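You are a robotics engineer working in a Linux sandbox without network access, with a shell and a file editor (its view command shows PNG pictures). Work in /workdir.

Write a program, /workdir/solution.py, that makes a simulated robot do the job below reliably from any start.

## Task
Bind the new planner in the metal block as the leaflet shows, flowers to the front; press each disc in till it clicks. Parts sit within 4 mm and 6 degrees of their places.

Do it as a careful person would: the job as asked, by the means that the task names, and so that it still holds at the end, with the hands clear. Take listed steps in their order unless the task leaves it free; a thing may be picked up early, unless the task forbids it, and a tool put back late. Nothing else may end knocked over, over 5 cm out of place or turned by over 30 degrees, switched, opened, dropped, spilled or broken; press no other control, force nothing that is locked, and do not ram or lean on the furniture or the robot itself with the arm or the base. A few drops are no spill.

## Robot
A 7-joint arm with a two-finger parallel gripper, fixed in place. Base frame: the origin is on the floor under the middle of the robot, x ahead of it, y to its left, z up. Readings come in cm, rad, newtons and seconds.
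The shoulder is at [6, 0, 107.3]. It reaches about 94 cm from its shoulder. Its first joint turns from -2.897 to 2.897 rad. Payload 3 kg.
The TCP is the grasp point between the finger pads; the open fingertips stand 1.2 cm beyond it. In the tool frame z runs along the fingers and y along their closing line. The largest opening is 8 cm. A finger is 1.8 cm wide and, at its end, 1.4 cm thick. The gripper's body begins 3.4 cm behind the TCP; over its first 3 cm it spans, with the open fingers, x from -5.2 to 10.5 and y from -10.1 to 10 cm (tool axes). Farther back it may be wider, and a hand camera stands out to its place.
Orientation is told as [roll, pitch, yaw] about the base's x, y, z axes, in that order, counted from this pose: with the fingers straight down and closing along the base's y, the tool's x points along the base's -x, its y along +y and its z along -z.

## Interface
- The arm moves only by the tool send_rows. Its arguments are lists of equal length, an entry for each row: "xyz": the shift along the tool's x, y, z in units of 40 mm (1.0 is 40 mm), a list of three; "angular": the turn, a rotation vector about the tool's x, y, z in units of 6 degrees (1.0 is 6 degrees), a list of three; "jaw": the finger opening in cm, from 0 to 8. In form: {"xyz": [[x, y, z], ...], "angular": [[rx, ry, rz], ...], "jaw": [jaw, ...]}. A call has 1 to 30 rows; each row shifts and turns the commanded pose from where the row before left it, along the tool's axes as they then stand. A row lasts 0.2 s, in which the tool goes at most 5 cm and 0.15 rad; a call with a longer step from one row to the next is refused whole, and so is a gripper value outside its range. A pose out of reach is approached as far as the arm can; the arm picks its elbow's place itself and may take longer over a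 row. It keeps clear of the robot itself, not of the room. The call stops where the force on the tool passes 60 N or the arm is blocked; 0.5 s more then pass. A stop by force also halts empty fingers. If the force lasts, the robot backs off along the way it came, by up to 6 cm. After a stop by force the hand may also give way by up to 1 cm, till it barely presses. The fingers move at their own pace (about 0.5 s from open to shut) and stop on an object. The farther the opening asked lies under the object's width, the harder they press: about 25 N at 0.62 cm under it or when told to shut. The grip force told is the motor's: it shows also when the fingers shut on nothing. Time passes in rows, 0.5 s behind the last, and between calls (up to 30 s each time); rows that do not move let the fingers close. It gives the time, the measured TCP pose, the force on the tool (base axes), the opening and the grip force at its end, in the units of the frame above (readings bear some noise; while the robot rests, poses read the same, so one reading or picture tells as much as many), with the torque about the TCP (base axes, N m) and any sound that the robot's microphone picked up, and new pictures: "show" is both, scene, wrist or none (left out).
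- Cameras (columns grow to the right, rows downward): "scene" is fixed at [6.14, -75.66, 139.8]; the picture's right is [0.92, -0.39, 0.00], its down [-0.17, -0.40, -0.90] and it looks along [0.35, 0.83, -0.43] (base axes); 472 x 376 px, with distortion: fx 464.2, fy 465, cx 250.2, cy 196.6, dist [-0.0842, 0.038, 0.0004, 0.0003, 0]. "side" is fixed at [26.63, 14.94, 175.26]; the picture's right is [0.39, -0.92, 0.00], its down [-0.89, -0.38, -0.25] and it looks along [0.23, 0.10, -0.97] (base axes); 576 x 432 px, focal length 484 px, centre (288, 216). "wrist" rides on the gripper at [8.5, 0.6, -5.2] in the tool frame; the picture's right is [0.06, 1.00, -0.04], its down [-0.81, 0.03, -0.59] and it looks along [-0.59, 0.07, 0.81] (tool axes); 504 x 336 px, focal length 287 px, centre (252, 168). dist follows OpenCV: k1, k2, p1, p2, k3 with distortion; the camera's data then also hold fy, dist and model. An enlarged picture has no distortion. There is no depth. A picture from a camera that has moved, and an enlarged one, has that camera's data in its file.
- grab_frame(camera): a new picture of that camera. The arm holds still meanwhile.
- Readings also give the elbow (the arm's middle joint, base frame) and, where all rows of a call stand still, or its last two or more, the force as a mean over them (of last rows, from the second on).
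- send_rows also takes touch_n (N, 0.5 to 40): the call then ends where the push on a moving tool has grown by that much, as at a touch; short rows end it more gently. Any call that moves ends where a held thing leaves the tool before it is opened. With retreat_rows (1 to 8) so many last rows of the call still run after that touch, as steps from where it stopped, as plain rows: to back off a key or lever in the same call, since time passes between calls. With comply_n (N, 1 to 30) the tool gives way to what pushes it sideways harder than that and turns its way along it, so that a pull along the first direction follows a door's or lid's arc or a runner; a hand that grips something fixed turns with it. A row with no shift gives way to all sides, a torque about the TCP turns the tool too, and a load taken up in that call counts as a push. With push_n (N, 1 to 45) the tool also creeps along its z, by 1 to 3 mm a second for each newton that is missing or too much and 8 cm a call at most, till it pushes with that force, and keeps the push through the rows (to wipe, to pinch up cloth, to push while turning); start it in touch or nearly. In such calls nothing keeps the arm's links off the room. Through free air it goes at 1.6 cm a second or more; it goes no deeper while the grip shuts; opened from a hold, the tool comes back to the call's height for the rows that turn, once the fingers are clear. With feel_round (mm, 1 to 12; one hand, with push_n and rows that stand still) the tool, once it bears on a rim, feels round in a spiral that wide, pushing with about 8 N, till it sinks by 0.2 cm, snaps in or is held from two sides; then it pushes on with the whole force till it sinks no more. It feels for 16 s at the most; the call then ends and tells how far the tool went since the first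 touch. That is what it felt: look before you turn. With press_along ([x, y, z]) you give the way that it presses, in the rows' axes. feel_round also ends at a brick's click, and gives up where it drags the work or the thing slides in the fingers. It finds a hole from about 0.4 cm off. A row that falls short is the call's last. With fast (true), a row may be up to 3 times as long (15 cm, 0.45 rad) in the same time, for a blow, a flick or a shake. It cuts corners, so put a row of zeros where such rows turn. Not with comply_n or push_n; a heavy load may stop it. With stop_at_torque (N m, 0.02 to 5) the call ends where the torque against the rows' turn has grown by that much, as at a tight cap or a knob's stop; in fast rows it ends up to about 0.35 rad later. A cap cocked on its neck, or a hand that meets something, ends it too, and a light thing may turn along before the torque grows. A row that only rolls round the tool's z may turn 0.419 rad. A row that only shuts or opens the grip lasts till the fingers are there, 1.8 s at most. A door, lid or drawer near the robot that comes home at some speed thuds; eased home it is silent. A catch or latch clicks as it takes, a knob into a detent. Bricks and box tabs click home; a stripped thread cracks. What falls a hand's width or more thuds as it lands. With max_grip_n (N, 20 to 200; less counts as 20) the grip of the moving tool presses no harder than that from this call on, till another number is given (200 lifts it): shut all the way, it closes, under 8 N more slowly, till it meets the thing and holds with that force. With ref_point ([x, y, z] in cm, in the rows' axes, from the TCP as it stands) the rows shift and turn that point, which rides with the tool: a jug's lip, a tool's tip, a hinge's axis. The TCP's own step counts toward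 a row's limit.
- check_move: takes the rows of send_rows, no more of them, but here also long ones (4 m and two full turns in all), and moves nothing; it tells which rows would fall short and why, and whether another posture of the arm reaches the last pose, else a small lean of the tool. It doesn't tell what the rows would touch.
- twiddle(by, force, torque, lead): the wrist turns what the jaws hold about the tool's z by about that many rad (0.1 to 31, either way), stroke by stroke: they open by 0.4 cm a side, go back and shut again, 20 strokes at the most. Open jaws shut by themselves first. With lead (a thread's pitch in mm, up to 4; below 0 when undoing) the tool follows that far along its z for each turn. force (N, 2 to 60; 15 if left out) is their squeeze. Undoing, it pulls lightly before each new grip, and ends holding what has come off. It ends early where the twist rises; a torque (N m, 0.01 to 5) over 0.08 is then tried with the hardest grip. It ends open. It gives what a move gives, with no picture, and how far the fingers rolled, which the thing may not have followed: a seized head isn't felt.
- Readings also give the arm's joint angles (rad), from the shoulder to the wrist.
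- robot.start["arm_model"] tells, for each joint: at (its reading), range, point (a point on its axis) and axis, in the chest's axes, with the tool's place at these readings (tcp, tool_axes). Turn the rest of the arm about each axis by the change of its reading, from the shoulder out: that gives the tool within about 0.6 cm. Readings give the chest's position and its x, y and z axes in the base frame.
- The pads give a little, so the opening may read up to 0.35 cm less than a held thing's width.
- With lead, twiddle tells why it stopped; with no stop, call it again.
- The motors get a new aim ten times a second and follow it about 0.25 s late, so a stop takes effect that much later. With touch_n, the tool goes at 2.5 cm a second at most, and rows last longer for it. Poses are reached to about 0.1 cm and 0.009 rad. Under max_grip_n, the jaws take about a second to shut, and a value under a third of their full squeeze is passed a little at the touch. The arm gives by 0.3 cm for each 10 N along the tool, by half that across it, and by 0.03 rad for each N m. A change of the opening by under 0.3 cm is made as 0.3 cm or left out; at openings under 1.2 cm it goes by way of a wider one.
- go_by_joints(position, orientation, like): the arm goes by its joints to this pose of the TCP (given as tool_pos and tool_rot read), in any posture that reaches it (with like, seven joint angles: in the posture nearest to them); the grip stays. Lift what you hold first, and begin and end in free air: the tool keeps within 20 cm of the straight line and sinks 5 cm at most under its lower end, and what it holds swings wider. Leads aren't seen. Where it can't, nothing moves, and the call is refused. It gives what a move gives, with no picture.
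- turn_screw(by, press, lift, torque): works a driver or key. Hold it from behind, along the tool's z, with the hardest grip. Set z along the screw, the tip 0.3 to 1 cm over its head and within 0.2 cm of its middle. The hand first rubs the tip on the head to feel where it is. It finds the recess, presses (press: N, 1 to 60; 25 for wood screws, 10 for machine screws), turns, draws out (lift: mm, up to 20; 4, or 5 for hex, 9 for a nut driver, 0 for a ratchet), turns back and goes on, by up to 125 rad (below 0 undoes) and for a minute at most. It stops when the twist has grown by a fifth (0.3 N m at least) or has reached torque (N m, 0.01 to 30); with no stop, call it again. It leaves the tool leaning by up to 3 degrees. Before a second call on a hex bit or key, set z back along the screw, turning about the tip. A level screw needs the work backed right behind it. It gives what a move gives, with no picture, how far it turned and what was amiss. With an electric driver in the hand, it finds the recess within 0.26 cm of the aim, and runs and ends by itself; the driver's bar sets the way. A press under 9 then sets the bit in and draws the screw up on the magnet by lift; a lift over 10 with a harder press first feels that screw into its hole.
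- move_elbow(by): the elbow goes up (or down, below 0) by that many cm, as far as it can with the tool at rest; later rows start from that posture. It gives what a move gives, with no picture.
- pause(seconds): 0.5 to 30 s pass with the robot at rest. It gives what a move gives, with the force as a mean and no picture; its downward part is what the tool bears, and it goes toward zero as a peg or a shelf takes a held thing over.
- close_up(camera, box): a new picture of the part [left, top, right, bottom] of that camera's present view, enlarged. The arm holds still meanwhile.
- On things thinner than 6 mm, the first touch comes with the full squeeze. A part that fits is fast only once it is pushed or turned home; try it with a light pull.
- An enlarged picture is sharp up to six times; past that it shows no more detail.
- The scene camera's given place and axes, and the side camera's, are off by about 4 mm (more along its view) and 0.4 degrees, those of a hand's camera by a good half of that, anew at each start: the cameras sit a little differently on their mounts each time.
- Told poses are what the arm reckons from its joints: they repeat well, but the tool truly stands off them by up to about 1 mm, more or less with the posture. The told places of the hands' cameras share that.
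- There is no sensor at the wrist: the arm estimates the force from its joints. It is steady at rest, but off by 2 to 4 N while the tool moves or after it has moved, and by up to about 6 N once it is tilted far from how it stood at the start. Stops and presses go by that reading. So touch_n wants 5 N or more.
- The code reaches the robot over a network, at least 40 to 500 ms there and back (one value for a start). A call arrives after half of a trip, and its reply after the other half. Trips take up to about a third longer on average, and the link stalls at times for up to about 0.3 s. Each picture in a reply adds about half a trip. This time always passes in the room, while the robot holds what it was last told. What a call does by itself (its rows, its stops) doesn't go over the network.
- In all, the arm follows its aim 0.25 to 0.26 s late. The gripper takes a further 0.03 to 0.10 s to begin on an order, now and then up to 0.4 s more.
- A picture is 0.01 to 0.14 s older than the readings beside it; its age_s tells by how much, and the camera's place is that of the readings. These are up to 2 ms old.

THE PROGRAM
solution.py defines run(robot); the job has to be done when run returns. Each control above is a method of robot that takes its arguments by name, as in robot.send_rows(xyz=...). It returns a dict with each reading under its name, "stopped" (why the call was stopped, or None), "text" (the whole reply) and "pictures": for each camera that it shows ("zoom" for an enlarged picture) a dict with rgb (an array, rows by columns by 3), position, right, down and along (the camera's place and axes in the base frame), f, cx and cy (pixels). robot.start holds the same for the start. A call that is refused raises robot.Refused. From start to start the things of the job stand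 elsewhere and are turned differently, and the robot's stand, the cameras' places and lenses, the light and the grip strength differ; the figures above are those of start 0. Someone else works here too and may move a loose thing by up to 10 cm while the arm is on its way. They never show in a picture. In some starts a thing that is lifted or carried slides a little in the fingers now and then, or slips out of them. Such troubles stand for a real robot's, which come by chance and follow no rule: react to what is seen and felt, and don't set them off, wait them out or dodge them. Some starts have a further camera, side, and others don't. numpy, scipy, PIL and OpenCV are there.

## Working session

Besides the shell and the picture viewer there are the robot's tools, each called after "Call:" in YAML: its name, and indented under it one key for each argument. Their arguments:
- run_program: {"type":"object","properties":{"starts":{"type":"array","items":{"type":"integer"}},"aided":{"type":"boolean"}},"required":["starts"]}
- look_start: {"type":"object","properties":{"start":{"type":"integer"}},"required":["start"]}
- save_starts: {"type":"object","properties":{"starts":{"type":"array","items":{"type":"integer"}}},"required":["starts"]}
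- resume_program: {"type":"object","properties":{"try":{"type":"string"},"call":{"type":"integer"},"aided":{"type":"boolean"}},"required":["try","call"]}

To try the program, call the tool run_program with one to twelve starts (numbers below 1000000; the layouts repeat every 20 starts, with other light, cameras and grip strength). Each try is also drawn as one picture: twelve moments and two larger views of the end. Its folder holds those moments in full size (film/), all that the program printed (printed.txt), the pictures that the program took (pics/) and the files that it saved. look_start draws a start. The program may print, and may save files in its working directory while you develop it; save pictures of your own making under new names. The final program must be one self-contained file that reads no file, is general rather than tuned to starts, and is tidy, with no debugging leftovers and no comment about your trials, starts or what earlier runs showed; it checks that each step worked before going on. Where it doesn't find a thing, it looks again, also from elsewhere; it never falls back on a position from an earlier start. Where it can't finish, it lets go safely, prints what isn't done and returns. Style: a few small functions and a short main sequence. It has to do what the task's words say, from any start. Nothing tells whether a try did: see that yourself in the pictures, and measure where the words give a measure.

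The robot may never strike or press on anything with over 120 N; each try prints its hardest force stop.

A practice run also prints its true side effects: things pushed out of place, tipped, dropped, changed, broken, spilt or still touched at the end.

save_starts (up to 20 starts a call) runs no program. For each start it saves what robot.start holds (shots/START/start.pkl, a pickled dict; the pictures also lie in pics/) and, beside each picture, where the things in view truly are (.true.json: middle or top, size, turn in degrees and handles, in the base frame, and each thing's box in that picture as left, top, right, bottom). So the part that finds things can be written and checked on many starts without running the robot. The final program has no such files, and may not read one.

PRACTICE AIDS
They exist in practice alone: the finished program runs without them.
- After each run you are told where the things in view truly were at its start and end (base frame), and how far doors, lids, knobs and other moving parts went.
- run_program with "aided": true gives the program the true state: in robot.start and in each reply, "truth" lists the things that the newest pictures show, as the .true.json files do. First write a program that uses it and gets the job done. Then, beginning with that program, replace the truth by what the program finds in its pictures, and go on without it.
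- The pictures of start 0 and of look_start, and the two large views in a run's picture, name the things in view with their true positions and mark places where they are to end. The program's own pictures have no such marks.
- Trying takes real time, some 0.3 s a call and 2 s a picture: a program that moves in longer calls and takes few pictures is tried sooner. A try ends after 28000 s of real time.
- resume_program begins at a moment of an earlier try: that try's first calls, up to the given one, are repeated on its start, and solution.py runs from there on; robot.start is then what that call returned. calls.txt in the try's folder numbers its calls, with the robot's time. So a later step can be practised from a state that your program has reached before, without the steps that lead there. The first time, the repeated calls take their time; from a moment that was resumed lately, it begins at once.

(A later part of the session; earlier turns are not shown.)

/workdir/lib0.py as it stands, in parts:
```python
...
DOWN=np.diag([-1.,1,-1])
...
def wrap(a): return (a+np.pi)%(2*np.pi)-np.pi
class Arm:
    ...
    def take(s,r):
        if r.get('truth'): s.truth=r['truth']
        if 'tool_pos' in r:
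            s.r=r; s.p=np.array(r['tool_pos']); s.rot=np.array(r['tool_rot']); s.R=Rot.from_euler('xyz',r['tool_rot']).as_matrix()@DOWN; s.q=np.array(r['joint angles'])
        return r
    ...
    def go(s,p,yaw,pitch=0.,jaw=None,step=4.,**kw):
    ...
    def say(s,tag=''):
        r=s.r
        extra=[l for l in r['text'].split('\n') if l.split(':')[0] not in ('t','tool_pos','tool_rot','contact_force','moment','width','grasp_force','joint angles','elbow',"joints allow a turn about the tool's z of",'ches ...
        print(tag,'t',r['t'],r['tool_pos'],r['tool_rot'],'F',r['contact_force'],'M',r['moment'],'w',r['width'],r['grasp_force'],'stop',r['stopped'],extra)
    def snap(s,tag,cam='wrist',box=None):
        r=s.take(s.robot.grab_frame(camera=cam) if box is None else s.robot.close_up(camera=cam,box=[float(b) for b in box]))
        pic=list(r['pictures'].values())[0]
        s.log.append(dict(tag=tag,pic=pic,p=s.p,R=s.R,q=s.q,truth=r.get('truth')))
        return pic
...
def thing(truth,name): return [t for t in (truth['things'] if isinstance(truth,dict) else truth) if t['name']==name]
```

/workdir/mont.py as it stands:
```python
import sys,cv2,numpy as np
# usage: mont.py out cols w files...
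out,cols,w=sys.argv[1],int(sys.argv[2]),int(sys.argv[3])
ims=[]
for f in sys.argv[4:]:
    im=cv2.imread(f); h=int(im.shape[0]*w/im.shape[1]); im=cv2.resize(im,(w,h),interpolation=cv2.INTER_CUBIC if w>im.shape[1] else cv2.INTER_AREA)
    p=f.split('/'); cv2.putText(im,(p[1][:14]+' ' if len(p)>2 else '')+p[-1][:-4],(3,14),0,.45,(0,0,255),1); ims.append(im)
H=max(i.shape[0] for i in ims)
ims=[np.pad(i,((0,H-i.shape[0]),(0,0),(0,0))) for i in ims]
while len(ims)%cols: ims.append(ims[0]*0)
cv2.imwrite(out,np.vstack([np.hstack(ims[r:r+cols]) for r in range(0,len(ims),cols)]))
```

Call:
run_program:
  starts: [21,22,23,24,25,26,27,28,29,30,31,32]
  aided: true

```text
start 21: the program ran to its end; ended at 63 s after 38 calls; force stops 0; side effects: none; picture: runs/007_start21/film.png
truly, at the start (base frame, cm): binding block middle [55.2, 35.2, 75.7], turned 113.0 degrees; front cover middle [30.8, 53.2, 79.8], turned -59.0 degrees; pink section middle [40.8, 59.2, 79.5], turned 121.0 degrees; yellow section middle [37.5, 57.2, 79.5], turned 121.0 degrees; blue section middle [27.7, 51.3, 79.5], turned 121.0 degrees; back cover middle [34.1, 55.2, 79.8], turned -59.0 degrees; binding disc middle [55.5, 1.4, 75.9], turned 104.0 degrees; binding disc middle [53.7, 7.1, 75.9], turned -75.0 degrees; binding disc middle [51.3, 15.7, 75.9], turned -75.0 degrees; binding disc middle [54.7, 4.3, 75.9], turned -73.0 degrees; binding disc middle [50.5, 18.5, 75.9], turned 106.0 degrees; binding disc middle [52.2, 12.8, 75.9], turned -75.0 degrees; binding disc middle [52.9, 10.0, 75.9], turned -75.0 degrees; disc rack middle [53.0, 10.0, 74.2], turned -75.0 degrees
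truly, at the end (base frame, cm): binding block middle [55.2, 35.2, 75.7], turned 113.0 degrees; front cover middle [30.8, 53.2, 79.8], turned -59.0 degrees; pink section middle [40.8, 59.2, 79.5], turned 121.0 degrees; yellow section middle [37.5, 57.2, 79.5], turned 121.0 degrees; blue section middle [27.7, 51.3, 79.5], turned 121.0 degrees; back cover middle [34.1, 55.2, 79.8], turned -59.0 degrees; binding disc middle [55.5, 1.4, 75.9], turned 104.0 degrees; binding disc middle [53.7, 7.1, 75.9], turned -75.0 degrees; binding disc middle [51.3, 15.7, 75.9], turned -75.0 degrees; binding disc middle [54.7, 4.3, 75.9], turned -73.0 degrees; binding disc middle [50.5, 18.5, 75.9], turned 106.0 degrees; binding disc middle [52.2, 12.8, 75.9], turned -75.0 degrees; binding disc middle [52.9, 10.0, 75.9], turned -75.0 degrees; disc rack middle [53.0, 10.0, 74.2], turned -75.0 degrees

start 22: the program ran to its end; ended at 77 s after 40 calls; force stops 0; side effects: none; picture: runs/007_start22/film.png
truly, at the start (base frame, cm): binding block middle [38.2, 48.1, 76.1], turned 12.0 degrees; front cover middle [24.2, 74.9, 80.6], turned -10.0 degrees; pink section middle [22.7, 66.7, 80.2], turned -10.0 degrees; yellow section middle [25.7, 83.3, 80.2], turned -10.0 degrees; blue section middle [24.9, 79.1, 80.2], turned 170.0 degrees; back cover middle [23.4, 70.7, 80.6], turned -10.0 degrees; binding disc middle [62.9, 39.3, 76.3], turned -74.0 degrees; binding disc middle [66.5, 26.7, 76.3], turned -74.0 degrees; binding disc middle [63.8, 36.2, 76.3], turned -74.0 degrees; binding disc middle [67.3, 23.6, 76.3], turned -74.0 degrees; binding disc middle [64.7, 33.0, 76.3], turned -74.0 degrees; binding disc middle [68.2, 20.4, 76.3], turned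 -74.0 degrees; binding disc middle [65.6, 29.9, 76.3], turned -74.0 degrees
truly, at the end (base frame, cm): binding block middle [38.2, 48.1, 76.1], turned 12.0 degrees; front cover middle [24.2, 74.9, 80.6], turned -10.0 degrees; pink section middle [22.7, 66.7, 80.2], turned -10.0 degrees; yellow section middle [25.7, 83.3, 80.2], turned -10.0 degrees; blue section middle [24.9, 79.1, 80.2], turned 170.0 degrees; back cover middle [23.4, 70.7, 80.6], turned -10.0 degrees; binding disc middle [62.9, 39.3, 76.3], turned -74.0 degrees; binding disc middle [66.5, 26.7, 76.3], turned -74.0 degrees; binding disc middle [63.8, 36.2, 76.3], turned -74.0 degrees; binding disc middle [67.3, 23.6, 76.3], turned -74.0 degrees; binding disc middle [64.7, 33.0, 76.3], turned -74.0 degrees; binding disc middle [68.2, 20.4, 76.3], turned -74.0 degrees; binding disc middle [65.6, 29.9, 76.3], turned -74.0 degrees; disc rack middle [65.4, 29.8, 74.4], turned -74.0 degrees; leaflet middle [76.1, 64.3, 87.2], turned -48.0 degrees

start 23: the program ran to its end; ended at 60 s after 38 calls; force stops 0; side effects: none; picture: runs/007_start23/film.png
truly, at the start (base frame, cm): binding block middle [30.0, 75.0, 76.0], turned 173.0 degrees; front cover middle [-0.9, 67.6, 80.2], turned 0.0 degrees; pink section middle [-0.9, 71.6, 79.9], turned 0.0 degrees; yellow section middle [-0.9, 75.5, 79.9], turned 0.0 degrees; blue section middle [-1.0, 59.9, 79.9], turned 180.0 degrees; back cover middle [-1.0, 63.7, 80.2], turned 0.0 degrees; binding disc middle [35.4, 52.8, 76.2], turned 176.0 degrees; binding disc middle [41.4, 52.4, 76.2], turned 176.0 degrees; binding disc middle [38.4, 52.6, 76.2], turned 176.0 degrees; binding disc middle [50.4, 51.8, 76.2], turned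 176.0 degrees; binding disc middle [47.4, 52.0, 76.2], turned -2.0 degrees; binding disc middle [44.4, 52.2, 76.2], turned -4.0 degrees; binding disc middle [53.4, 51.6, 76.2], turned -4.0 degrees; page rack middle [-0.9, 67.7, 75.3], turned 0.0 degrees
truly, at the end (base frame, cm): binding block middle [30.0, 75.0, 76.0], turned 173.0 degrees; front cover middle [-0.9, 67.6, 80.2], turned 0.0 degrees; pink section middle [-0.9, 71.6, 79.9], turned 0.0 degrees; yellow section middle [-0.9, 75.5, 79.9], turned 0.0 degrees; blue section middle [-1.0, 59.9, 79.9], turned 180.0 degrees; back cover middle [-1.0, 63.7, 80.2], turned 0.0 degrees; binding disc middle [35.4, 52.8, 76.2], turned 176.0 degrees; binding disc middle [41.4, 52.4, 76.2], turned 176.0 degrees; binding disc middle [38.4, 52.6, 76.2], turned 176.0 degrees; binding disc middle [50.4, 51.8, 76.2], turned 176.0 degrees; binding disc middle [47.4, 52.0, 76.2], turned -2.0 degrees; binding disc middle [44.4, 52.2, 76.2], turned -4.0 degrees; binding disc middle [53.4, 51.6, 76.2], turned -4.0 degrees; disc rack middle [44.4, 52.2, 74.5], turned -4.0 degrees; page rack middle [-0.9, 67.7, 75.3], turned 0.0 degrees

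start 24: the program ran to its end; ended at 67 s after 38 calls; force stops 0; side effects: none; picture: runs/007_start24/film.png
truly, at the start (base frame, cm): binding block middle [26.6, 49.0, 75.7], turned -153.0 degrees; front cover middle [16.2, 66.5, 79.9], turned -98.0 degrees; pink section middle [20.3, 66.0, 79.6], turned 82.0 degrees; yellow section middle [8.5, 67.6, 79.6], turned 82.0 degrees; blue section middle [24.2, 65.5, 79.6], turned 82.0 degrees; back cover middle [12.3, 67.0, 79.9], turned -98.0 degrees; binding disc middle [53.2, 25.8, 75.9], turned 160.0 degrees; binding disc middle [44.7, 29.3, 75.9], turned -22.0 degrees; binding disc middle [41.8, 30.5, 75.9], turned 155.0 degrees; binding disc middle [39.0, 31.7, 75.9], turned 158.0 degrees; binding disc middle [50.3, 27.0, 75.9], turned -22.0 degrees; binding disc middle [56.0, 24.7, 75.9], turned 158.0 degrees; binding disc middle [47.5, 28.2, 75.9], turned 158.0 degrees; leaflet middle [62.4, 48.2, 86.1], turned -42.0 degrees; disc rack middle [47.5, 28.2, 74.1], turned -22.0 degrees; page rack middle [16.3, 66.5, 74.9], turned -98.0 degrees
truly, at the end (base frame, cm): binding block middle [26.6, 49.0, 75.7], turned -153.0 degrees; front cover middle [16.2, 66.5, 79.9], turned -98.0 degrees; pink section middle [20.3, 66.0, 79.6], turned 82.0 degrees; yellow section middle [8.5, 67.6, 79.6], turned 82.0 degrees; blue section middle [24.2, 65.5, 79.6], turned 82.0 degrees; back cover middle [12.3, 67.0, 79.9], turned -98.0 degrees; binding disc middle [53.2, 25.8, 75.9], turned 160.0 degrees; binding disc middle [44.7, 29.3, 75.9], turned -22.0 degrees; binding disc middle [41.8, 30.5, 75.9], turned 155.0 degrees; binding disc middle [39.0, 31.7, 75.9], turned 158.0 degrees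; binding disc middle [50.3, 27.0, 75.9], turned -22.0 degrees; binding disc middle [56.0, 24.7, 75.9], turned 158.0 degrees; binding disc middle [47.5, 28.2, 75.9], turned 158.0 degrees; disc rack middle [47.5, 28.2, 74.1], turned -22.0 degrees; leaflet middle [62.4, 48.2, 86.1], turned -42.0 degrees

start 25: the program ran to its end; ended at 56 s after 38 calls; force stops 0; side effects: none; picture: runs/007_start25/film.png
truly, at the start (base frame, cm): binding block middle [33.1, 43.6, 75.6], turned 44.0 degrees; front cover middle [6.4, 63.6, 80.1], turned -60.0 degrees; pink section middle [17.2, 69.9, 79.8], turned 120.0 degrees; yellow section middle [2.7, 61.4, 79.8], turned 120.0 degrees; blue section middle [13.6, 67.8, 79.8], turned 120.0 degrees; back cover middle [10.1, 65.7, 80.1], turned -60.0 degrees; binding disc middle [42.8, 29.8, 75.8], turned -34.0 degrees; binding disc middle [53.6, 22.6, 75.8], turned -34.0 degrees; binding disc middle [45.5, 28.0, 75.8], turned -34.0 degrees; binding disc middle [56.3, 20.8, 75.8], turned -34.0 degrees; binding disc middle [48.2, 26.2, 75.8], turned -34.0 degrees; binding disc middle [59.0, 19.0, 75.8], turned -34.0 degrees; binding disc middle [50.9, 24.4, 75.8], turned -34.0 degrees; disc rack middle [50.8, 24.3, 74.0], turned -34.0 degrees
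truly, at the end (base frame, cm): binding block middle [33.1, 43.6, 75.6], turned 44.0 degrees; front cover middle [6.4, 63.6, 80.1], turned -60.0 degrees; pink section middle [17.2, 69.9, 79.8], turned 120.0 degrees; yellow section middle [2.7, 61.4, 79.8], turned 120.0 degrees; blue section middle [13.6, 67.8, 79.8], turned 120.0 degrees; back cover middle [10.1, 65.7, 80.1], turned -60.0 degrees; binding disc middle [42.8, 29.8, 75.8], turned -34.0 degrees; binding disc middle [53.6, 22.6, 75.8], turned -34.0 degrees; binding disc middle [45.5, 28.0, 75.8], turned -34.0 degrees; binding disc middle [56.3, 20.8, 75.8], turned -34.0 degrees; binding disc middle [48.2, 26.2, 75.8], turned -34.0 degrees; binding disc middle [59.0, 19.0, 75.8], turned -34.0 degrees; binding disc middle [50.9, 24.4, 75.8], turned -34.0 degrees; disc rack middle [50.8, 24.3, 74.0], turned -34.0 degrees

start 26: the program ran to its end; ended at 63 s after 38 calls; force stops 0; side effects: none; picture: runs/007_start26/film.png
truly, at the start (base frame, cm): binding block middle [65.0, 3.2, 75.7], turned 73.0 degrees; front cover middle [79.2, 27.4, 79.8], turned -105.0 degrees; pink section middle [83.0, 26.4, 79.5], turned -105.0 degrees; yellow section middle [71.8, 29.4, 79.5], turned 75.0 degrees; blue section middle [86.8, 25.4, 79.5], turned -105.0 degrees; back cover middle [75.4, 28.4, 79.8], turned -105.0 degrees; binding disc middle [66.3, -22.9, 75.9], turned 87.0 degrees; binding disc middle [65.6, -34.9, 75.9], turned 87.0 degrees; binding disc middle [65.2, -40.9, 75.9], turned 87.0 degrees; binding disc middle [65.4, -37.9, 75.9], turned 87.0 degrees; binding disc middle [66.1, -25.9, 75.9], turned 87.0 degrees; binding disc middle [65.9, -28.9, 75.9], turned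 87.0 degrees; binding disc middle [65.7, -31.9, 75.9], turned 87.0 degrees; disc rack middle [65.7, -31.9, 74.1], turned -93.0 degrees
truly, at the end (base frame, cm): binding block middle [65.0, 3.2, 75.7], turned 73.0 degrees; front cover middle [79.2, 27.4, 79.8], turned -105.0 degrees; pink section middle [83.0, 26.4, 79.5], turned -105.0 degrees; yellow section middle [71.8, 29.4, 79.5], turned 75.0 degrees; blue section middle [86.8, 25.4, 79.5], turned -105.0 degrees; back cover middle [75.4, 28.4, 79.8], turned -105.0 degrees; binding disc middle [66.3, -22.9, 75.9], turned 87.0 degrees; binding disc middle [65.6, -34.9, 75.9], turned 87.0 degrees; binding disc middle [65.2, -40.9, 75.9], turned 87.0 degrees; binding disc middle [65.4, -37.9, 75.9], turned 87.0 degrees; binding disc middle [66.1, -25.9, 75.9], turned 87.0 degrees; binding disc middle [65.9, -28.9, 75.9], turned 87.0 degrees; binding disc middle [65.7, -31.9, 75.9], turned 87.0 degrees; disc rack middle [65.7, -31.9, 74.1], turned -93.0 degrees; leaflet middle [99.7, -11.8, 86.4], turned -83.0 degrees

start 27: the program ran to its end; ended at 66 s after 38 calls; force stops 0; side effects: none; picture: runs/007_start27/film.png
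truly, at the start (base frame, cm): binding block middle [20.1, 47.7, 75.5], turned 142.0 degrees; front cover middle [-3.7, 77.3, 79.5], turned -40.0 degrees; pink section middle [1.2, 83.1, 79.2], turned 140.0 degrees; yellow section middle [-1.2, 80.2, 79.2], turned 140.0 degrees; blue section middle [-8.5, 71.6, 79.2], turned 140.0 degrees; back cover middle [-6.1, 74.4, 79.5], turned -40.0 degrees; binding disc middle [41.9, 31.0, 75.7], turned 102.0 degrees; binding disc middle [39.6, 42.4, 75.7], turned -78.0 degrees; binding disc middle [41.3, 33.8, 75.7], turned 102.0 degrees; binding disc middle [39.0, 45.2, 75.7], turned 102.0 degrees; binding disc middle [40.7, 36.7, 75.7], turned 104.0 degrees; binding disc middle [40.2, 39.5, 75.7], turned -78.0 degrees; binding disc middle [38.4, 48.1, 75.7], turned -78.0 degrees; page rack middle [-3.7, 77.4, 74.7], turned -40.0 degrees
truly, at the end (base frame, cm): binding block middle [20.1, 47.7, 75.5], turned 142.0 degrees; front cover middle [-3.7, 77.3, 79.5], turned -40.0 degrees; pink section middle [1.2, 83.1, 79.2], turned 140.0 degrees; yellow section middle [-1.2, 80.2, 79.2], turned 140.0 degrees; blue section middle [-8.5, 71.6, 79.2], turned 140.0 degrees; back cover middle [-6.1, 74.4, 79.5], turned -40.0 degrees; binding disc middle [41.9, 31.0, 75.7], turned 102.0 degrees; binding disc middle [39.6, 42.4, 75.7], turned -78.0 degrees; binding disc middle [41.3, 33.8, 75.7], turned 102.0 degrees; binding disc middle [39.0, 45.2, 75.7], turned 102.0 degrees; binding disc middle [40.7, 36.7, 75.7], turned 104.0 degrees; binding disc middle [40.2, 39.5, 75.7], turned -78.0 degrees; binding disc middle [38.4, 48.1, 75.7], turned -78.0 degrees; disc rack middle [40.2, 39.5, 74.0], turned -78.0 degrees

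start 28: the program ran to its end; ended at 58 s after 38 calls; force stops 0; side effects: none; picture: runs/007_start28/film.png
truly, at the start (base frame, cm): binding block middle [39.4, 57.0, 77.4], turned -134.0 degrees; front cover middle [20.3, 75.8, 81.6], turned -41.0 degrees; pink section middle [15.2, 70.0, 81.3], turned 139.0 degrees; yellow section middle [22.9, 78.8, 81.3], turned -41.0 degrees; blue section middle [25.5, 81.8, 81.3], turned -41.0 degrees; back cover middle [17.7, 72.8, 81.6], turned -41.0 degrees; binding disc middle [57.9, 36.3, 77.6], turned 1.0 degrees; binding disc middle [60.9, 36.4, 77.6], turned 1.0 degrees; binding disc middle [73.0, 36.5, 77.6], turned 1.0 degrees; binding disc middle [70.0, 36.5, 77.6], turned -179.0 degrees; binding disc middle [66.9, 36.5, 77.6], turned 1.0 degrees; binding disc middle [54.8, 36.3, 77.6], turned -179.0 degrees; binding disc middle [63.9, 36.4, 77.6], turned -179.0 degrees; page rack middle [20.4, 75.9, 76.6], turned -41.0 degrees
truly, at the end (base frame, cm): binding block middle [39.4, 57.0, 77.4], turned -134.0 degrees; front cover middle [20.3, 75.8, 81.6], turned -41.0 degrees; pink section middle [15.2, 70.0, 81.3], turned 139.0 degrees; yellow section middle [22.9, 78.8, 81.3], turned -41.0 degrees; blue section middle [25.5, 81.8, 81.3], turned -41.0 degrees; back cover middle [17.7, 72.8, 81.6], turned -41.0 degrees; binding disc middle [57.9, 36.3, 77.6], turned 1.0 degrees; binding disc middle [60.9, 36.4, 77.6], turned 1.0 degrees; binding disc middle [73.0, 36.5, 77.6], turned 1.0 degrees; binding disc middle [70.0, 36.5, 77.6], turned -179.0 degrees; binding disc middle [66.9, 36.5, 77.6], turned 1.0 degrees; binding disc middle [54.8, 36.3, 77.6], turned -179.0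 degrees; binding disc middle [63.9, 36.4, 77.6], turned -179.0 degrees; disc rack middle [63.9, 36.4, 75.9], turned 1.0 degrees; leaflet middle [71.3, 72.7, 88.0], turned -40.0 degrees

start 29: the program ran to its end; ended at 60 s after 38 calls; force stops 0; side effects: none; picture: runs/007_start29/film.png
truly, at the start (base frame, cm): binding block middle [70.9, 35.0, 75.6], turned -127.0 degrees; front cover middle [52.0, 65.0, 79.9], turned -78.0 degrees; pink section middle [60.0, 66.7, 79.5], turned 102.0 degrees; yellow section middle [56.0, 65.9, 79.5], turned 102.0 degrees; blue section middle [44.2, 63.3, 79.5], turned 102.0 degrees; back cover middle [48.0, 64.1, 79.9], turned -78.0 degrees; binding disc middle [74.9, 14.3, 75.8], turned -81.0 degrees; binding disc middle [76.9, 1.9, 75.8], turned -81.0 degrees; binding disc middle [75.4, 11.2, 75.8], turned -81.0 degrees; binding disc middle [77.9, -4.3, 75.8], turned -81.0 degrees; binding disc middle [77.4, -1.2, 75.8], turned -82.0 degrees; binding disc middle [75.9, 8.1, 75.8], turned -79.0 degrees; binding disc middle [76.4, 5.0, 75.8], turned -81.0 degrees
truly, at the end (base frame, cm): binding block middle [70.9, 35.0, 75.6], turned -127.0 degrees; front cover middle [52.0, 65.0, 79.9], turned -78.0 degrees; pink section middle [60.0, 66.7, 79.5], turned 102.0 degrees; yellow section middle [56.0, 65.9, 79.5], turned 102.0 degrees; blue section middle [44.2, 63.3, 79.5], turned 102.0 degrees; back cover middle [48.0, 64.1, 79.9], turned -78.0 degrees; binding disc middle [74.9, 14.3, 75.8], turned -81.0 degrees; binding disc middle [76.9, 1.9, 75.8], turned -81.0 degrees; binding disc middle [75.4, 11.2, 75.8], turned -81.0 degrees; binding disc middle [77.9, -4.3, 75.8], turned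 -81.0 degrees; binding disc middle [77.4, -1.2, 75.8], turned -82.0 degrees; binding disc middle [75.9, 8.1, 75.8], turned -79.0 degrees; binding disc middle [76.4, 5.0, 75.8], turned -81.0 degrees; disc rack middle [76.5, 5.0, 73.9], turned -81.0 degrees; leaflet middle [92.2, 47.2, 86.7], turned -83.0 degrees

start 30: the program ran to its end; ended at 63 s after 38 calls; force stops 0; side effects: none; picture: runs/007_start30/film.png
truly, at the start (base frame, cm): binding block middle [50.9, 48.6, 77.0], turned 7.0 degrees; front cover middle [36.7, 68.9, 81.5], turned -59.0 degrees; pink section middle [44.0, 73.3, 81.1], turned 121.0 degrees; yellow section middle [40.4, 71.1, 81.1], turned -59.0 degrees; blue section middle [29.6, 64.7, 81.1], turned -59.0 degrees; back cover middle [33.2, 66.9, 81.5], turned -59.0 degrees; binding disc middle [69.2, 45.4, 77.2], turned -69.0 degrees; binding disc middle [73.8, 33.3, 77.2], turned -69.0 degrees; binding disc middle [70.3, 42.3, 77.2], turned -69.0 degrees; binding disc middle [75.0, 30.2, 77.2], turned -69.0 degrees; binding disc middle [71.5, 39.3, 77.2], turned -69.0 degrees; binding disc middle [76.1, 27.2, 77.2], turned -70.0 degrees; binding disc middle [72.7, 36.3, 77.2], turned -69.0 degrees; page rack middle [36.8, 69.0, 76.2], turned -59.0 degrees
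truly, at the end (base frame, cm): binding block middle [50.9, 48.6, 77.0], turned 7.0 degrees; front cover middle [36.7, 68.9, 81.5], turned -59.0 degrees; pink section middle [44.0, 73.3, 81.1], turned 121.0 degrees; yellow section middle [40.4, 71.1, 81.1], turned -59.0 degrees; blue section middle [29.6, 64.7, 81.1], turned -59.0 degrees; back cover middle [33.2, 66.9, 81.5], turned -59.0 degrees; binding disc middle [69.2, 45.4, 77.2], turned -69.0 degrees; binding disc middle [73.8, 33.3, 77.2], turned -69.0 degrees; binding disc middle [70.3, 42.3, 77.2], turned -69.0 degrees; binding disc middle [75.0, 30.2, 77.2], turned -69.0 degrees; binding disc middle [71.5, 39.3, 77.2], turned -69.0 degrees; binding disc middle [76.1, 27.2, 77.2], turned -70.0 degrees; binding disc middle [72.7, 36.3, 77.2], turned -69.0 degrees; disc rack middle [72.8, 36.3, 75.3], turned -69.0 degrees; leaflet middle [72.4, 72.8, 86.9], turned -56.0 degrees; page rack middle [36.8, 69.0, 76.2], turned -59.0 degrees

start 31: the program ran to its end; ended at 60 s after 38 calls; force stops 0; side effects: none; picture: runs/007_start31/film.png
truly, at the start (base frame, cm): binding block middle [51.2, 44.7, 76.9], turned -42.0 degrees; front cover middle [25.6, 60.4, 81.2], turned -63.0 degrees; pink section middle [33.0, 64.2, 80.9], turned 117.0 degrees; yellow section middle [18.5, 56.8, 80.9], turned 117.0 degrees; blue section middle [29.4, 62.4, 80.9], turned 117.0 degrees; back cover middle [22.0, 58.6, 81.2], turned -63.0 degrees; binding disc middle [46.5, 23.3, 77.1], turned -44.0 degrees; binding disc middle [55.6, 14.5, 77.1], turned -44.0 degrees; binding disc middle [48.8, 21.1, 77.1], turned -44.0 degrees; binding disc middle [53.3, 16.7, 77.1], turned -44.0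 degrees; binding disc middle [51.1, 18.9, 77.1], turned -44.0 degrees; binding disc middle [60.1, 10.1, 77.1], turned -44.0 degrees; binding disc middle [57.9, 12.3, 77.1], turned -45.0 degrees; disc rack middle [53.4, 16.8, 75.2], turned -44.0 degrees
truly, at the end (base frame, cm): binding block middle [51.2, 44.7, 76.9], turned -42.0 degrees; front cover middle [25.6, 60.4, 81.2], turned -63.0 degrees; pink section middle [33.0, 64.2, 80.9], turned 117.0 degrees; yellow section middle [18.5, 56.8, 80.9], turned 117.0 degrees; blue section middle [29.4, 62.4, 80.9], turned 117.0 degrees; back cover middle [22.0, 58.6, 81.2], turned -63.0 degrees; binding disc middle [46.5, 23.3, 77.1], turned -44.0 degrees; binding disc middle [55.6, 14.5, 77.1], turned -44.0 degrees; binding disc middle [48.8, 21.1, 77.1], turned -44.0 degrees; binding disc middle [53.3, 16.7, 77.1], turned -44.0 degrees; binding disc middle [51.1, 18.9, 77.1], turned -44.0 degrees; binding disc middle [60.1, 10.1, 77.1], turned -44.0 degrees; binding disc middle [57.9, 12.3, 77.1], turned -45.0 degrees; disc rack middle [53.4, 16.8, 75.2], turned -44.0 degrees; page rack middle [25.7, 60.5, 76.0], turned -63.0 degrees; leaflet middle [77.6, 56.2, 87.4], turned -37.0 degrees

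start 32: the program ran to its end; ended at 70 s after 38 calls; force stops 0; side effects: none; picture: runs/007_start32/film.png
truly, at the start (base frame, cm): binding block middle [38.3, 55.2, 77.0], turned 53.0 degrees; front cover middle [16.4, 72.4, 81.1], turned -50.0 degrees; pink section middle [19.4, 74.9, 80.8], turned -50.0 degrees; yellow section middle [10.6, 67.5, 80.8], turned 130.0 degrees; blue section middle [22.3, 77.4, 80.8], turned -50.0 degrees; back cover middle [13.4, 69.9, 81.1], turned -50.0 degrees; binding disc middle [57.0, 46.0, 77.2], turned 114.0 degrees; binding disc middle [60.5, 37.8, 77.2], turned 111.0 degrees; binding disc middle [58.1, 43.3, 77.2], turned 114.0 degrees; binding disc middle [61.7, 35.1, 77.2], turned -66.0 degrees; binding disc middle [64.1, 29.6, 77.2], turned -66.0 degrees; binding disc middle [59.3, 40.5, 77.2], turned -66.0 degrees; binding disc middle [62.9, 32.3, 77.2], turned -66.0 degrees
truly, at the end (base frame, cm): binding block middle [38.3, 55.2, 77.0], turned 53.0 degrees; front cover middle [16.4, 72.4, 81.1], turned -50.0 degrees; pink section middle [19.4, 74.9, 80.8], turned -50.0 degrees; yellow section middle [10.6, 67.5, 80.8], turned 130.0 degrees; blue section middle [22.3, 77.4, 80.8], turned -50.0 degrees; back cover middle [13.4, 69.9, 81.1], turned -50.0 degrees; binding disc middle [57.0, 46.0, 77.2], turned 114.0 degrees; binding disc middle [60.5, 37.8, 77.2], turned 111.0 degrees; binding disc middle [58.1, 43.3, 77.2], turned 114.0 degrees; binding disc middle [61.7, 35.1, 77.2], turned -66.0 degrees; binding disc middle [64.1, 29.6, 77.2], turned -66.0 degrees; binding disc middle [59.3, 40.5, 77.2], turned -66.0 degrees; binding disc middle [62.9, 32.3, 77.2], turned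 -66.0 degrees; disc rack middle [60.5, 37.8, 75.4], turned -66.0 degrees; leaflet middle [65.3, 67.8, 87.4], turned -33.0 degrees
```

```bash
cd /workdir
python3 -c "
from an import *
for i in range(21,33):
    L=pickle.load(open(f'runs/007_start{i}/log.pkl','rb'))
    print(i,len(L[0]['cams']),L[0]['out'])
lf=[t for l in L[1:] for t in l['truth'] or [] if t['name'] in('leaflet','disc rack')]; print({t['name']:t for t in lf})
ims=[]
for i in (22,26,29):
    L=pickle.load(open(f'runs/007_start{i}/log.pkl','rb'))
    ims+=[l['pic']['rgb'] for l in L[1:5]]
ims+=[l['pic']['rgb'] for l in L[5:17]]
cv2.imwrite('v/m.png',cv2.resize(np.vstack([np.hstack(ims[r:r+4]) for r in range(0,24,4)])[...,::-1],None,fx=.85,fy=.85,interpolation=cv2.INTER_AREA))
"
```

```text
21 3 [(-1.79, -0.01, 1.829, 0.082), (-0.22, 0.0, 0.347, 0.382), (1.35, -0.0, -1.124, 0.59), (2.92, 0.0, -2.754, 0.449)]
22 3 [(-2.34, -0.0, -3.644, 0.675), (-0.77, 0.01, 0.766, -0.005), (0.8, 0.0, -0.805, 0.208), (2.37, -0.0, -2.248, 0.394)]
23 3 [(-1.38, -0.0, 1.309, -0.227), (0.19, 0.01, -0.169, 0.089), (1.76, 0.0, -1.655, 0.34), (3.33, -0.0, -3.222, 0.527)]
24 3 [(-2.27, 0.01, 2.068, -0.775), (-0.7, -0.0, 0.572, -0.564), (0.87, -0.01, -0.983, -0.382), (2.44, 0.0, -2.484, -0.208)]
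25 3 [(-1.82, -0.0, 1.981, 0.398), (-0.25, 0.01, 0.321, 0.468), (1.32, 0.0, -1.316, 0.559), (2.89, -0.0, -2.738, 0.752)]
26 3 [(-1.92, -0.01, 1.712, -0.599), (-0.35, -0.0, 0.318, -0.218), (1.22, 0.0, -1.222, 0.002), (2.79, -0.01, -2.829, -0.051)]
27 3 [(-1.95, 0.01, 1.991, 0.33), (-0.38, -0.0, 0.419, 0.438), (1.19, 0.0, -1.115, 0.504), (2.77, -0.0, -2.784, 0.073)]
28 3 [(-1.81, -0.0, 1.778, -0.244), (-0.24, 0.0, 0.236, -0.005), (1.33, 0.0, -1.307, 0.225), (2.9, 0.01, -2.709, 0.524)]
29 3 [(-1.14, -0.01, 0.97, -0.546), (0.43, 0.01, -0.546, -0.272), (2.0, 0.0, -2.058, -0.014), (3.57, -0.0, -3.463, 0.262)]
30 3 [(-2.27, 0.0, 2.075, -0.593), (-0.7, 0.0, 0.571, -0.34), (0.87, -0.0, -0.948, -0.106), (2.44, 0.0, -2.386, 0.159)]
31 3 [(-1.51, 0.0, 1.518, 0.026), (0.06, -0.01, 0.026, 0.272), (1.63, 0.01, -1.442, 0.508), (3.2, -0.0, -3.037, 0.391)]
32 3 [(-1.69, -0.0, 1.566, -0.483), (-0.12, 0.0, 0.031, -0.234), (1.45, -0.0, -1.522, -0.023), (3.03, 0.01, -2.937, 0.251)]
{'leaflet': {'name': 'leaflet', 'centre': [65.3, 67.8, 87.4], 'size': [40.7, 18.7, 25.7], 'yaw': -33.0, 'tilt': 0, 'foot_top_z': [74.6, 100.3]}, 'disc rack': {'name': 'disc rack', 'centre': [60.5, 37.8, 75.4], 'size': [21.5, 6.1, 1.7], 'yaw': -66.0, 'tilt': 0, 'foot_top_z': [74.6, 76.3]}}
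```

View /workdir/v/m.png

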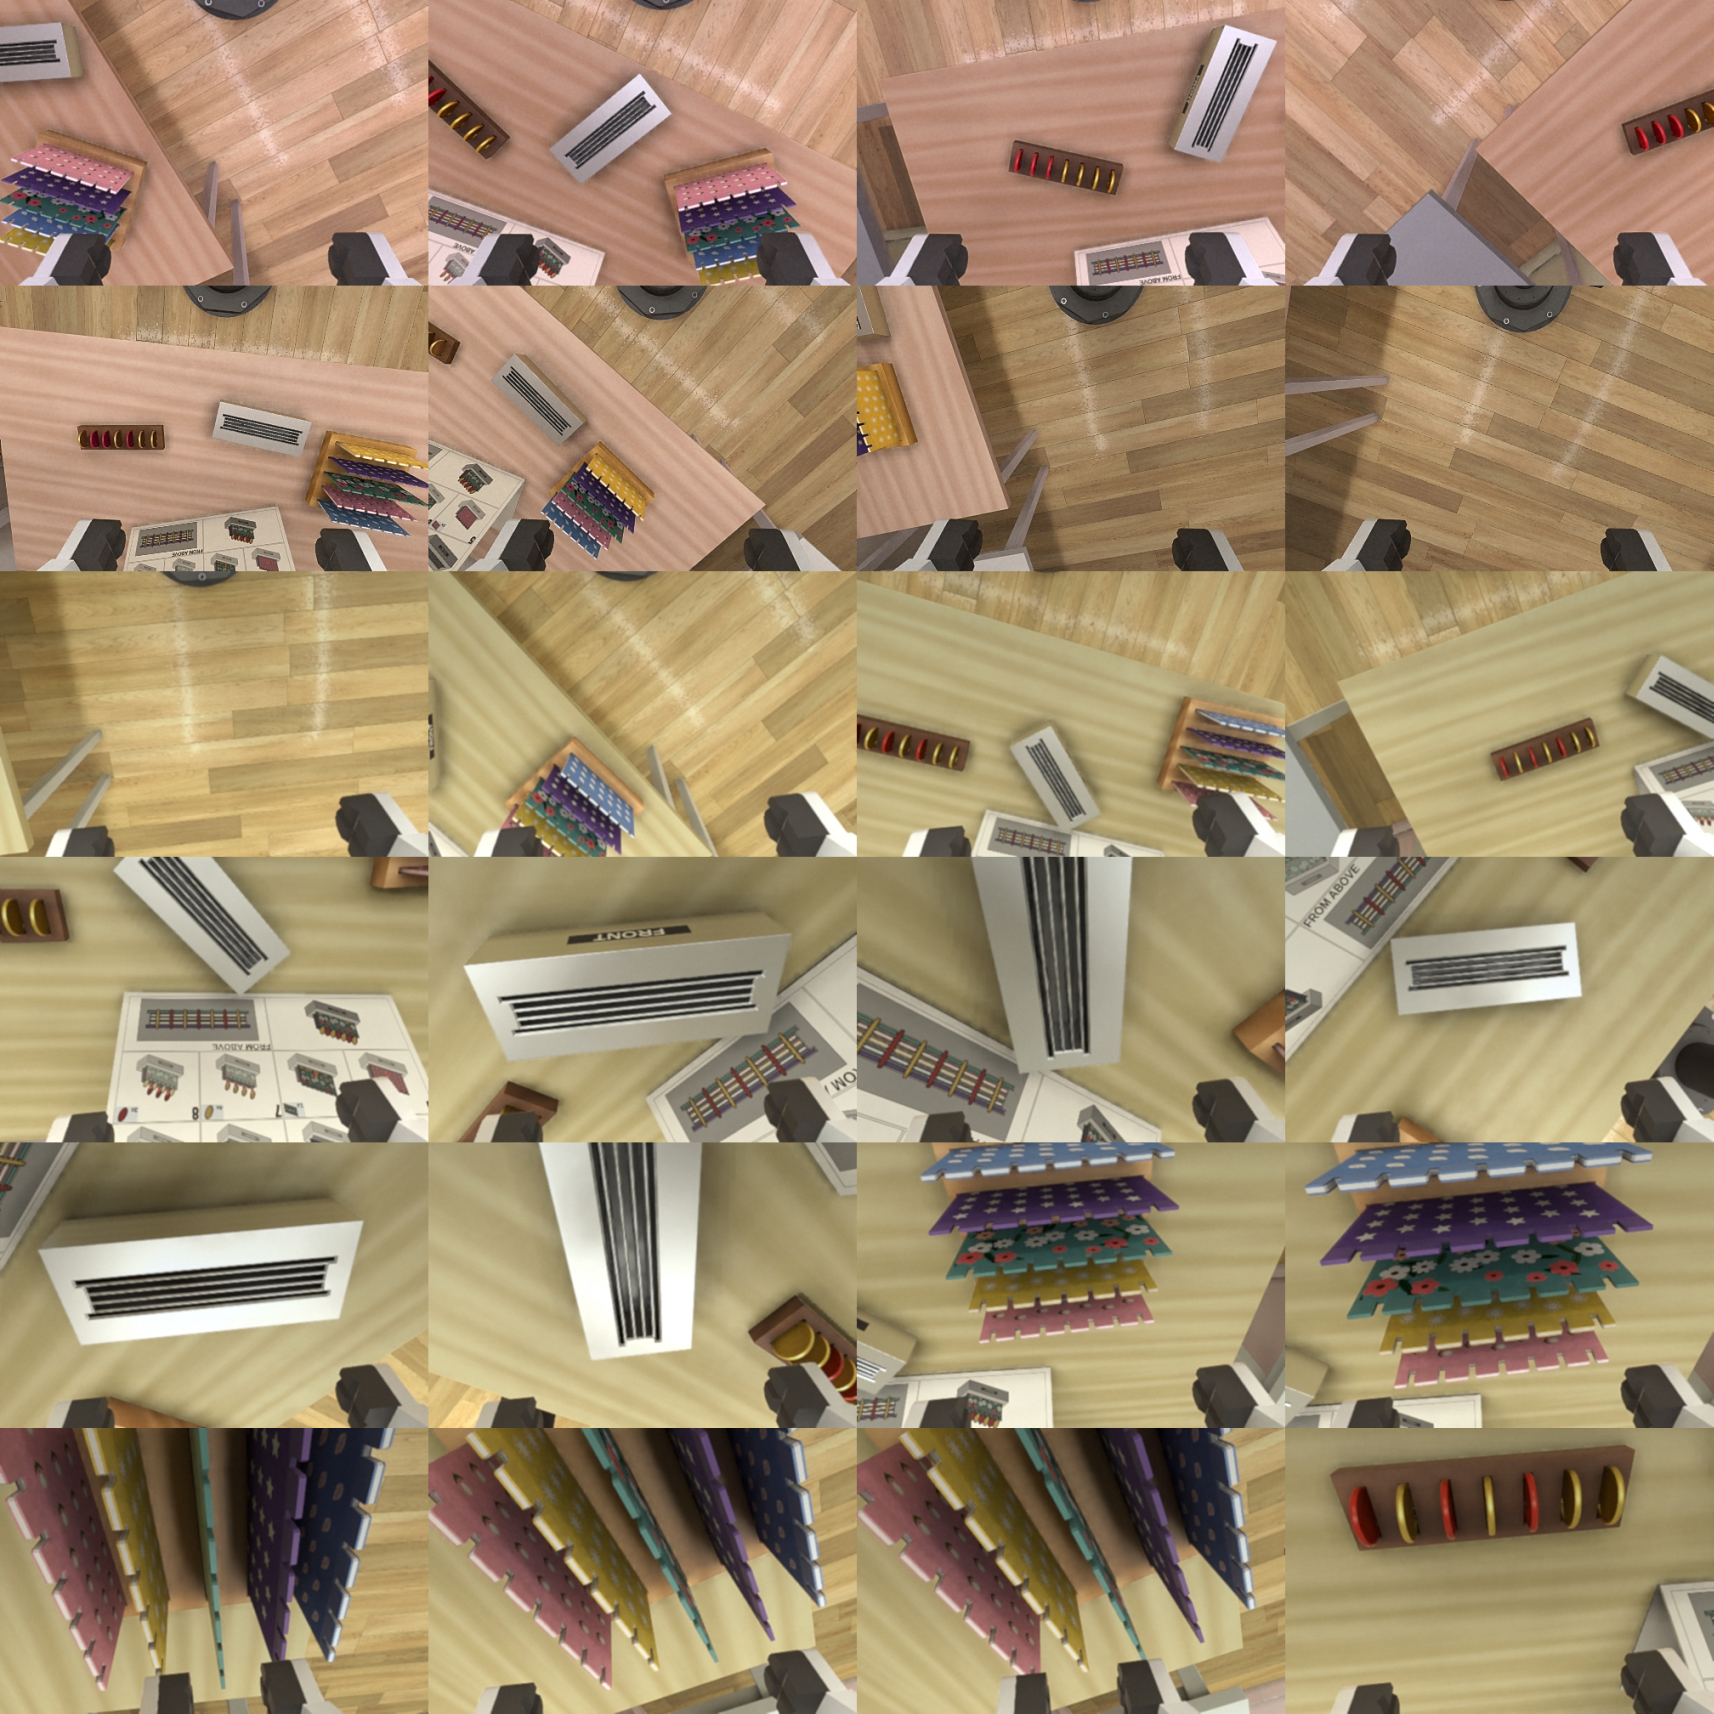

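```bash
cd /workdir; python3 -c "
from an import *
np.set_printoptions(precision=2,suppress=True,linewidth=170)
for i in (29,22):
  L=pickle.load(open(f'runs/007_start{i}/log.pkl','rb'))
  for l in L[5:17]:
    p=l['p']; print(l['tag'][:9],p,round(np.hypot(p[0]-6,p[1])),Rot.from_matrix(l['R']@DOWN).as_euler('xyz'),l['q'])
"; grep -v -E '(send_rows|grab_frame)$' runs/007_start*/calls.txt | cut -c1-260 | head; sed -n 9,16p runs/007_start22/calls.txt | tr '\n' ';'
```

```text
bp [ 72.06  33.85 108.49] 74 [-0.01  0.13  0.25] [ 0.56  1.02 -0.34  0.44  0.31  1.84  0.17]
bs [67.62 37.47 91.14] 72 [ 0.   -0.   -0.65] [ 0.96  0.79 -0.55  1.44  0.44  1.04  0.97]
be [70.93 35.02 91.11] 74 [0.   0.01 0.93] [ 0.69  0.79 -0.27  1.34  0.22  1.05 -0.55]
bp [ 64.49  39.85 104.  ] 71 [0.  0.6 2.5] [ 0.93  0.47 -0.26  1.59 -0.55  1.02 -1.51]
bs [74.13 32.55 91.29] 76 [-0.   0.   2.5] [ 0.46  0.83 -0.01  1.23  0.01  1.08 -2.06]
be [70.94 35.03 90.98] 74 [ 0.    0.   -2.22] [ 0.3   0.78  0.26  1.34 -0.21  1.04 -3.46]
rack [ 48.12  64.28 102.23] 77 [-0.    0.    0.21] [ 1.13  0.84 -0.26  0.95  0.19  1.38  0.71]
front fro [49.11 64.33 96.33] 77 [0.   0.   0.21] [ 1.12  0.89 -0.24  1.    0.2   1.26  0.7 ]
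edge fron [52.   65.06 93.08] 80 [0.01 0.   1.79] [ 0.95  1.07  0.02  0.74 -0.01  1.33 -0.83]
front pin [53.15 65.19 93.69] 80 [ 0.   -0.    1.39] [ 0.95  1.23 -0.02  0.44  0.03  1.47 -0.45]
edge pink [53.26 65.09 93.65] 80 [ 0.  -0.   1.4] [ 0.95  1.23 -0.02  0.44  0.02  1.47 -0.46]
discs [76.4   4.89 91.97] 71 [-0.01 -0.    0.16] [ 0.33  0.67 -0.33  1.53  0.23  0.98 -0.22]
bp [ 39.84  40.37 104.66] 53 [-0.    0.6  -1.36] [ 0.98 -0.14 -0.2   2.4   0.78  0.7   1.58]
bs [37.35 51.98 91.76] 61 [-0.01 -0.   -1.36] [ 0.39  0.46  0.68  1.98 -0.38  0.84 -3.64]
be [38.21 48.04 91.66] 58 [-0.    0.    0.21] [ 0.99  0.29 -0.01  2.1   0.    0.74  0.77]
bp [ 36.53  55.97 104.72] 64 [0.   0.6  1.78] [ 1.09  0.68  0.15  1.13 -0.41  1.86 -0.56]
bs [39.11 44.24 91.71] 55 [-0.   -0.    1.78] [ 0.72  0.23  0.21  2.21 -0.07  0.7  -0.81]
be [38.21 48.07 91.7 ] 58 [ 0.    0.   -2.93] [ 0.59  0.32  0.39  2.1  -0.18  0.75 -2.25]
rack [ 23.48  70.97 103.28] 73 [0.  0.  1.4] [ 1.09  0.65  0.34  1.25 -0.21  1.27  0.03]
front fro [23.62 71.95 97.22] 74 [ 0.   -0.    1.39] [ 1.1   0.73  0.33  1.28 -0.23  1.16  0.05]
edge fron [24.23 74.86 94.19] 77 [ 0.   -0.    2.97] [ 1.02  0.95  0.54  1.05 -0.46  1.25 -1.46]
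front pin [22.18 63.75 96.35] 66 [-0.   -0.    1.39] [ 1.    0.46  0.36  1.75 -0.2   0.96  0.06]
edge pink [22.74 66.74 93.31] 69 [0.   0.   2.98] [ 0.83  0.66  0.6   1.6  -0.42  1.01 -1.41]
discs [65.81 29.86 92.53] 67 [-0.01 -0.    0.28] [ 0.39  0.52  0.09  1.72 -0.07  0.9   0.22]
9 12.8 s grab_frame;10 17.4 s send_rows;11 22.4 s send_rows;12 22.5 s grab_frame;13 29.2 s send_rows;14 33.3 s send_rows;15 33.5 s grab_frame;16 40.2 s send_rows;
```

```bash
cd /workdir
python3 -c "
from an import *
for i in range(20):
    T=max([json.load(open(f'shots/{i}/pics/000_{c}.true.json'))['things'] for c in ('side','scene')],key=len)
    r=lambda t:np.hypot(t['centre'][0]-6,t['centre'][1]); az=lambda t:np.arctan2(t['centre'][1],t['centre'][0]-6)
    P=[t for t in T if 'cover' in t['name'] or 'section' in t['name']]; b=thing(T,'binding block')[0]; f=thing(T,'front cover')[0]
    d=lambda t,k:abs(wrap(np.radians(t['yaw'])+k-az(t)-.785))
    print(i,'pages',[(t['name'][:2],round(r(t))) for t in sorted(P,key=r)],'off',round(np.degrees(wrap(np.radians(f['yaw']+90)-az(f)))),'block',round(r(b),1),'disc',round(max(map(r,thing(T,'binding disc')))),'yaw',[round(float(max(d(f,k),d(b,k))),2) for k in (0,np.pi)])
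" | tr -d "'" 
cat > e6.py <<'E'
Z=np.array([0,0,1.])
def H(a): return np.array([np.cos(a),np.sin(a),0])
def run(robot):
    a=Arm(robot); T=a.truth
    a.go([*a.p[:2],106],0)
    for name,d,shift in (('pink section',-7,0),('front cover',7,-7)):
        p=thing(T,name)[0]; n=H(np.radians(80)); y=np.radians(170)
        top=np.r_[p['centre'][:2],p['foot_top_z'][1]]+n*shift
        a.go(top+Z*12,y,jaw=1.8); a.go(top+Z*2,y); a.go(top-Z*1.8,y,step=.5,touch_n=8); a.say('down')
        a.take(robot.send_rows(xyz=[[0,0,0]]*2,angular=[[0,0,0]]*2,jaw=[0,0])); a.jaw=0; a.say('shut')
        for k in (.15,.5,1):
            a.go(top-Z*1.8+n*d*k,y,step=.4,touch_n=30); a.say('drag'); a.snap('x'); print([(t['centre'],t['yaw'],t['tilt']) for t in thing(a.truth,name)+thing(a.truth,'page rack')])
        a.take(robot.send_rows(xyz=[[0,0,0]]*2,angular=[[0,0,0]]*2,jaw=[1.8,1.8])); a.jaw=1.8
        a.go(a.p+Z*8,y)
E
cat lib0.py e6.py > solution.py
```

```text
0 pages [(ye, 61), (ba, 64), (fr, 67), (bl, 71), (pi, 74)] off -31 block 50.1 disc 56 yaw [2.9, 2.24]
1 pages [(bl, 56), (fr, 59), (ba, 62), (ye, 65), (pi, 69)] off -34 block 60.5 disc 50 yaw [2.95, 2.58]
2 pages [(pi, 69), (ba, 73), (fr, 77), (bl, 81), (ye, 86)] off 4 block 57.9 disc 69 yaw [2.29, 1.59]
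3 pages [(bl, 60), (ba, 64), (fr, 68), (pi, 72), (ye, 76)] off -6 block 78.7 disc 70 yaw [2.46, 2.17]
4 pages [(fr, 67), (ba, 67), (pi, 68), (ye, 68), (bl, 68)] off -89 block 53.2 disc 56 yaw [2.37, 1.49]
5 pages [(ye, 61), (fr, 64), (ba, 66), (bl, 68), (pi, 71)] off -60 block 51.3 disc 56 yaw [2.89, 2.11]
6 pages [(ye, 72), (ba, 75), (fr, 78), (pi, 81), (bl, 85)] off -36 block 59.1 disc 72 yaw [2.98, 2.71]
7 pages [(bl, 73), (ba, 75), (fr, 78), (ye, 81), (pi, 83)] off -47 block 49.7 disc 58 yaw [3.1, 2.73]
8 pages [(pi, 71), (ba, 74), (fr, 77), (ye, 81), (bl, 84)] off -30 block 66.1 disc 76 yaw [2.88, 1.02]
9 pages [(bl, 74), (ba, 77), (fr, 80), (ye, 83), (pi, 86)] off -43 block 73.7 disc 72 yaw [3.1, 0.35]
10 pages [(bl, 69), (ba, 72), (fr, 75), (ye, 79), (pi, 83)] off -35 block 66.2 disc 78 yaw [2.97, 1.65]
11 pages [(ye, 58), (ba, 61), (fr, 64), (bl, 67), (pi, 70)] off -45 block 63.6 disc 55 yaw [3.14, 0.84]
12 pages [(ye, 68), (ba, 70), (fr, 73), (pi, 76), (bl, 79)] off -42 block 64.0 disc 69 yaw [3.09, 2.24]
13 pages [(ye, 71), (ba, 74), (fr, 77), (pi, 80), (bl, 83)] off -34 block 70.7 disc 69 yaw [2.94, 2.4]
14 pages [(ye, 66), (ba, 68), (fr, 70), (bl, 72), (pi, 75)] off -53 block 55.3 disc 66 yaw [3.0, 1.11]
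15 pages [(ye, 69), (fr, 72), (ba, 75), (bl, 78), (pi, 81)] off -46 block 67.5 disc 56 yaw [3.13, 2.16]
16 pages [(bl, 59), (ba, 61), (fr, 63), (ye, 65), (pi, 68)] off -54 block 50.8 disc 57 yaw [2.99, 2.94]
17 pages [(pi, 65), (fr, 69), (ba, 73), (ye, 77), (bl, 81)] off -21 block 57.3 disc 55 yaw [2.72, 1.66]
18 pages [(ye, 70), (ba, 73), (fr, 76), (pi, 80), (bl, 83)] off -37 block 53.2 disc 55 yaw [3.01, 2.18]
19 pages [(ye, 67), (ba, 69), (fr, 72), (bl, 74), (pi, 77)] off -53 block 53.1 disc 62 yaw [3.0, 3.13]
```

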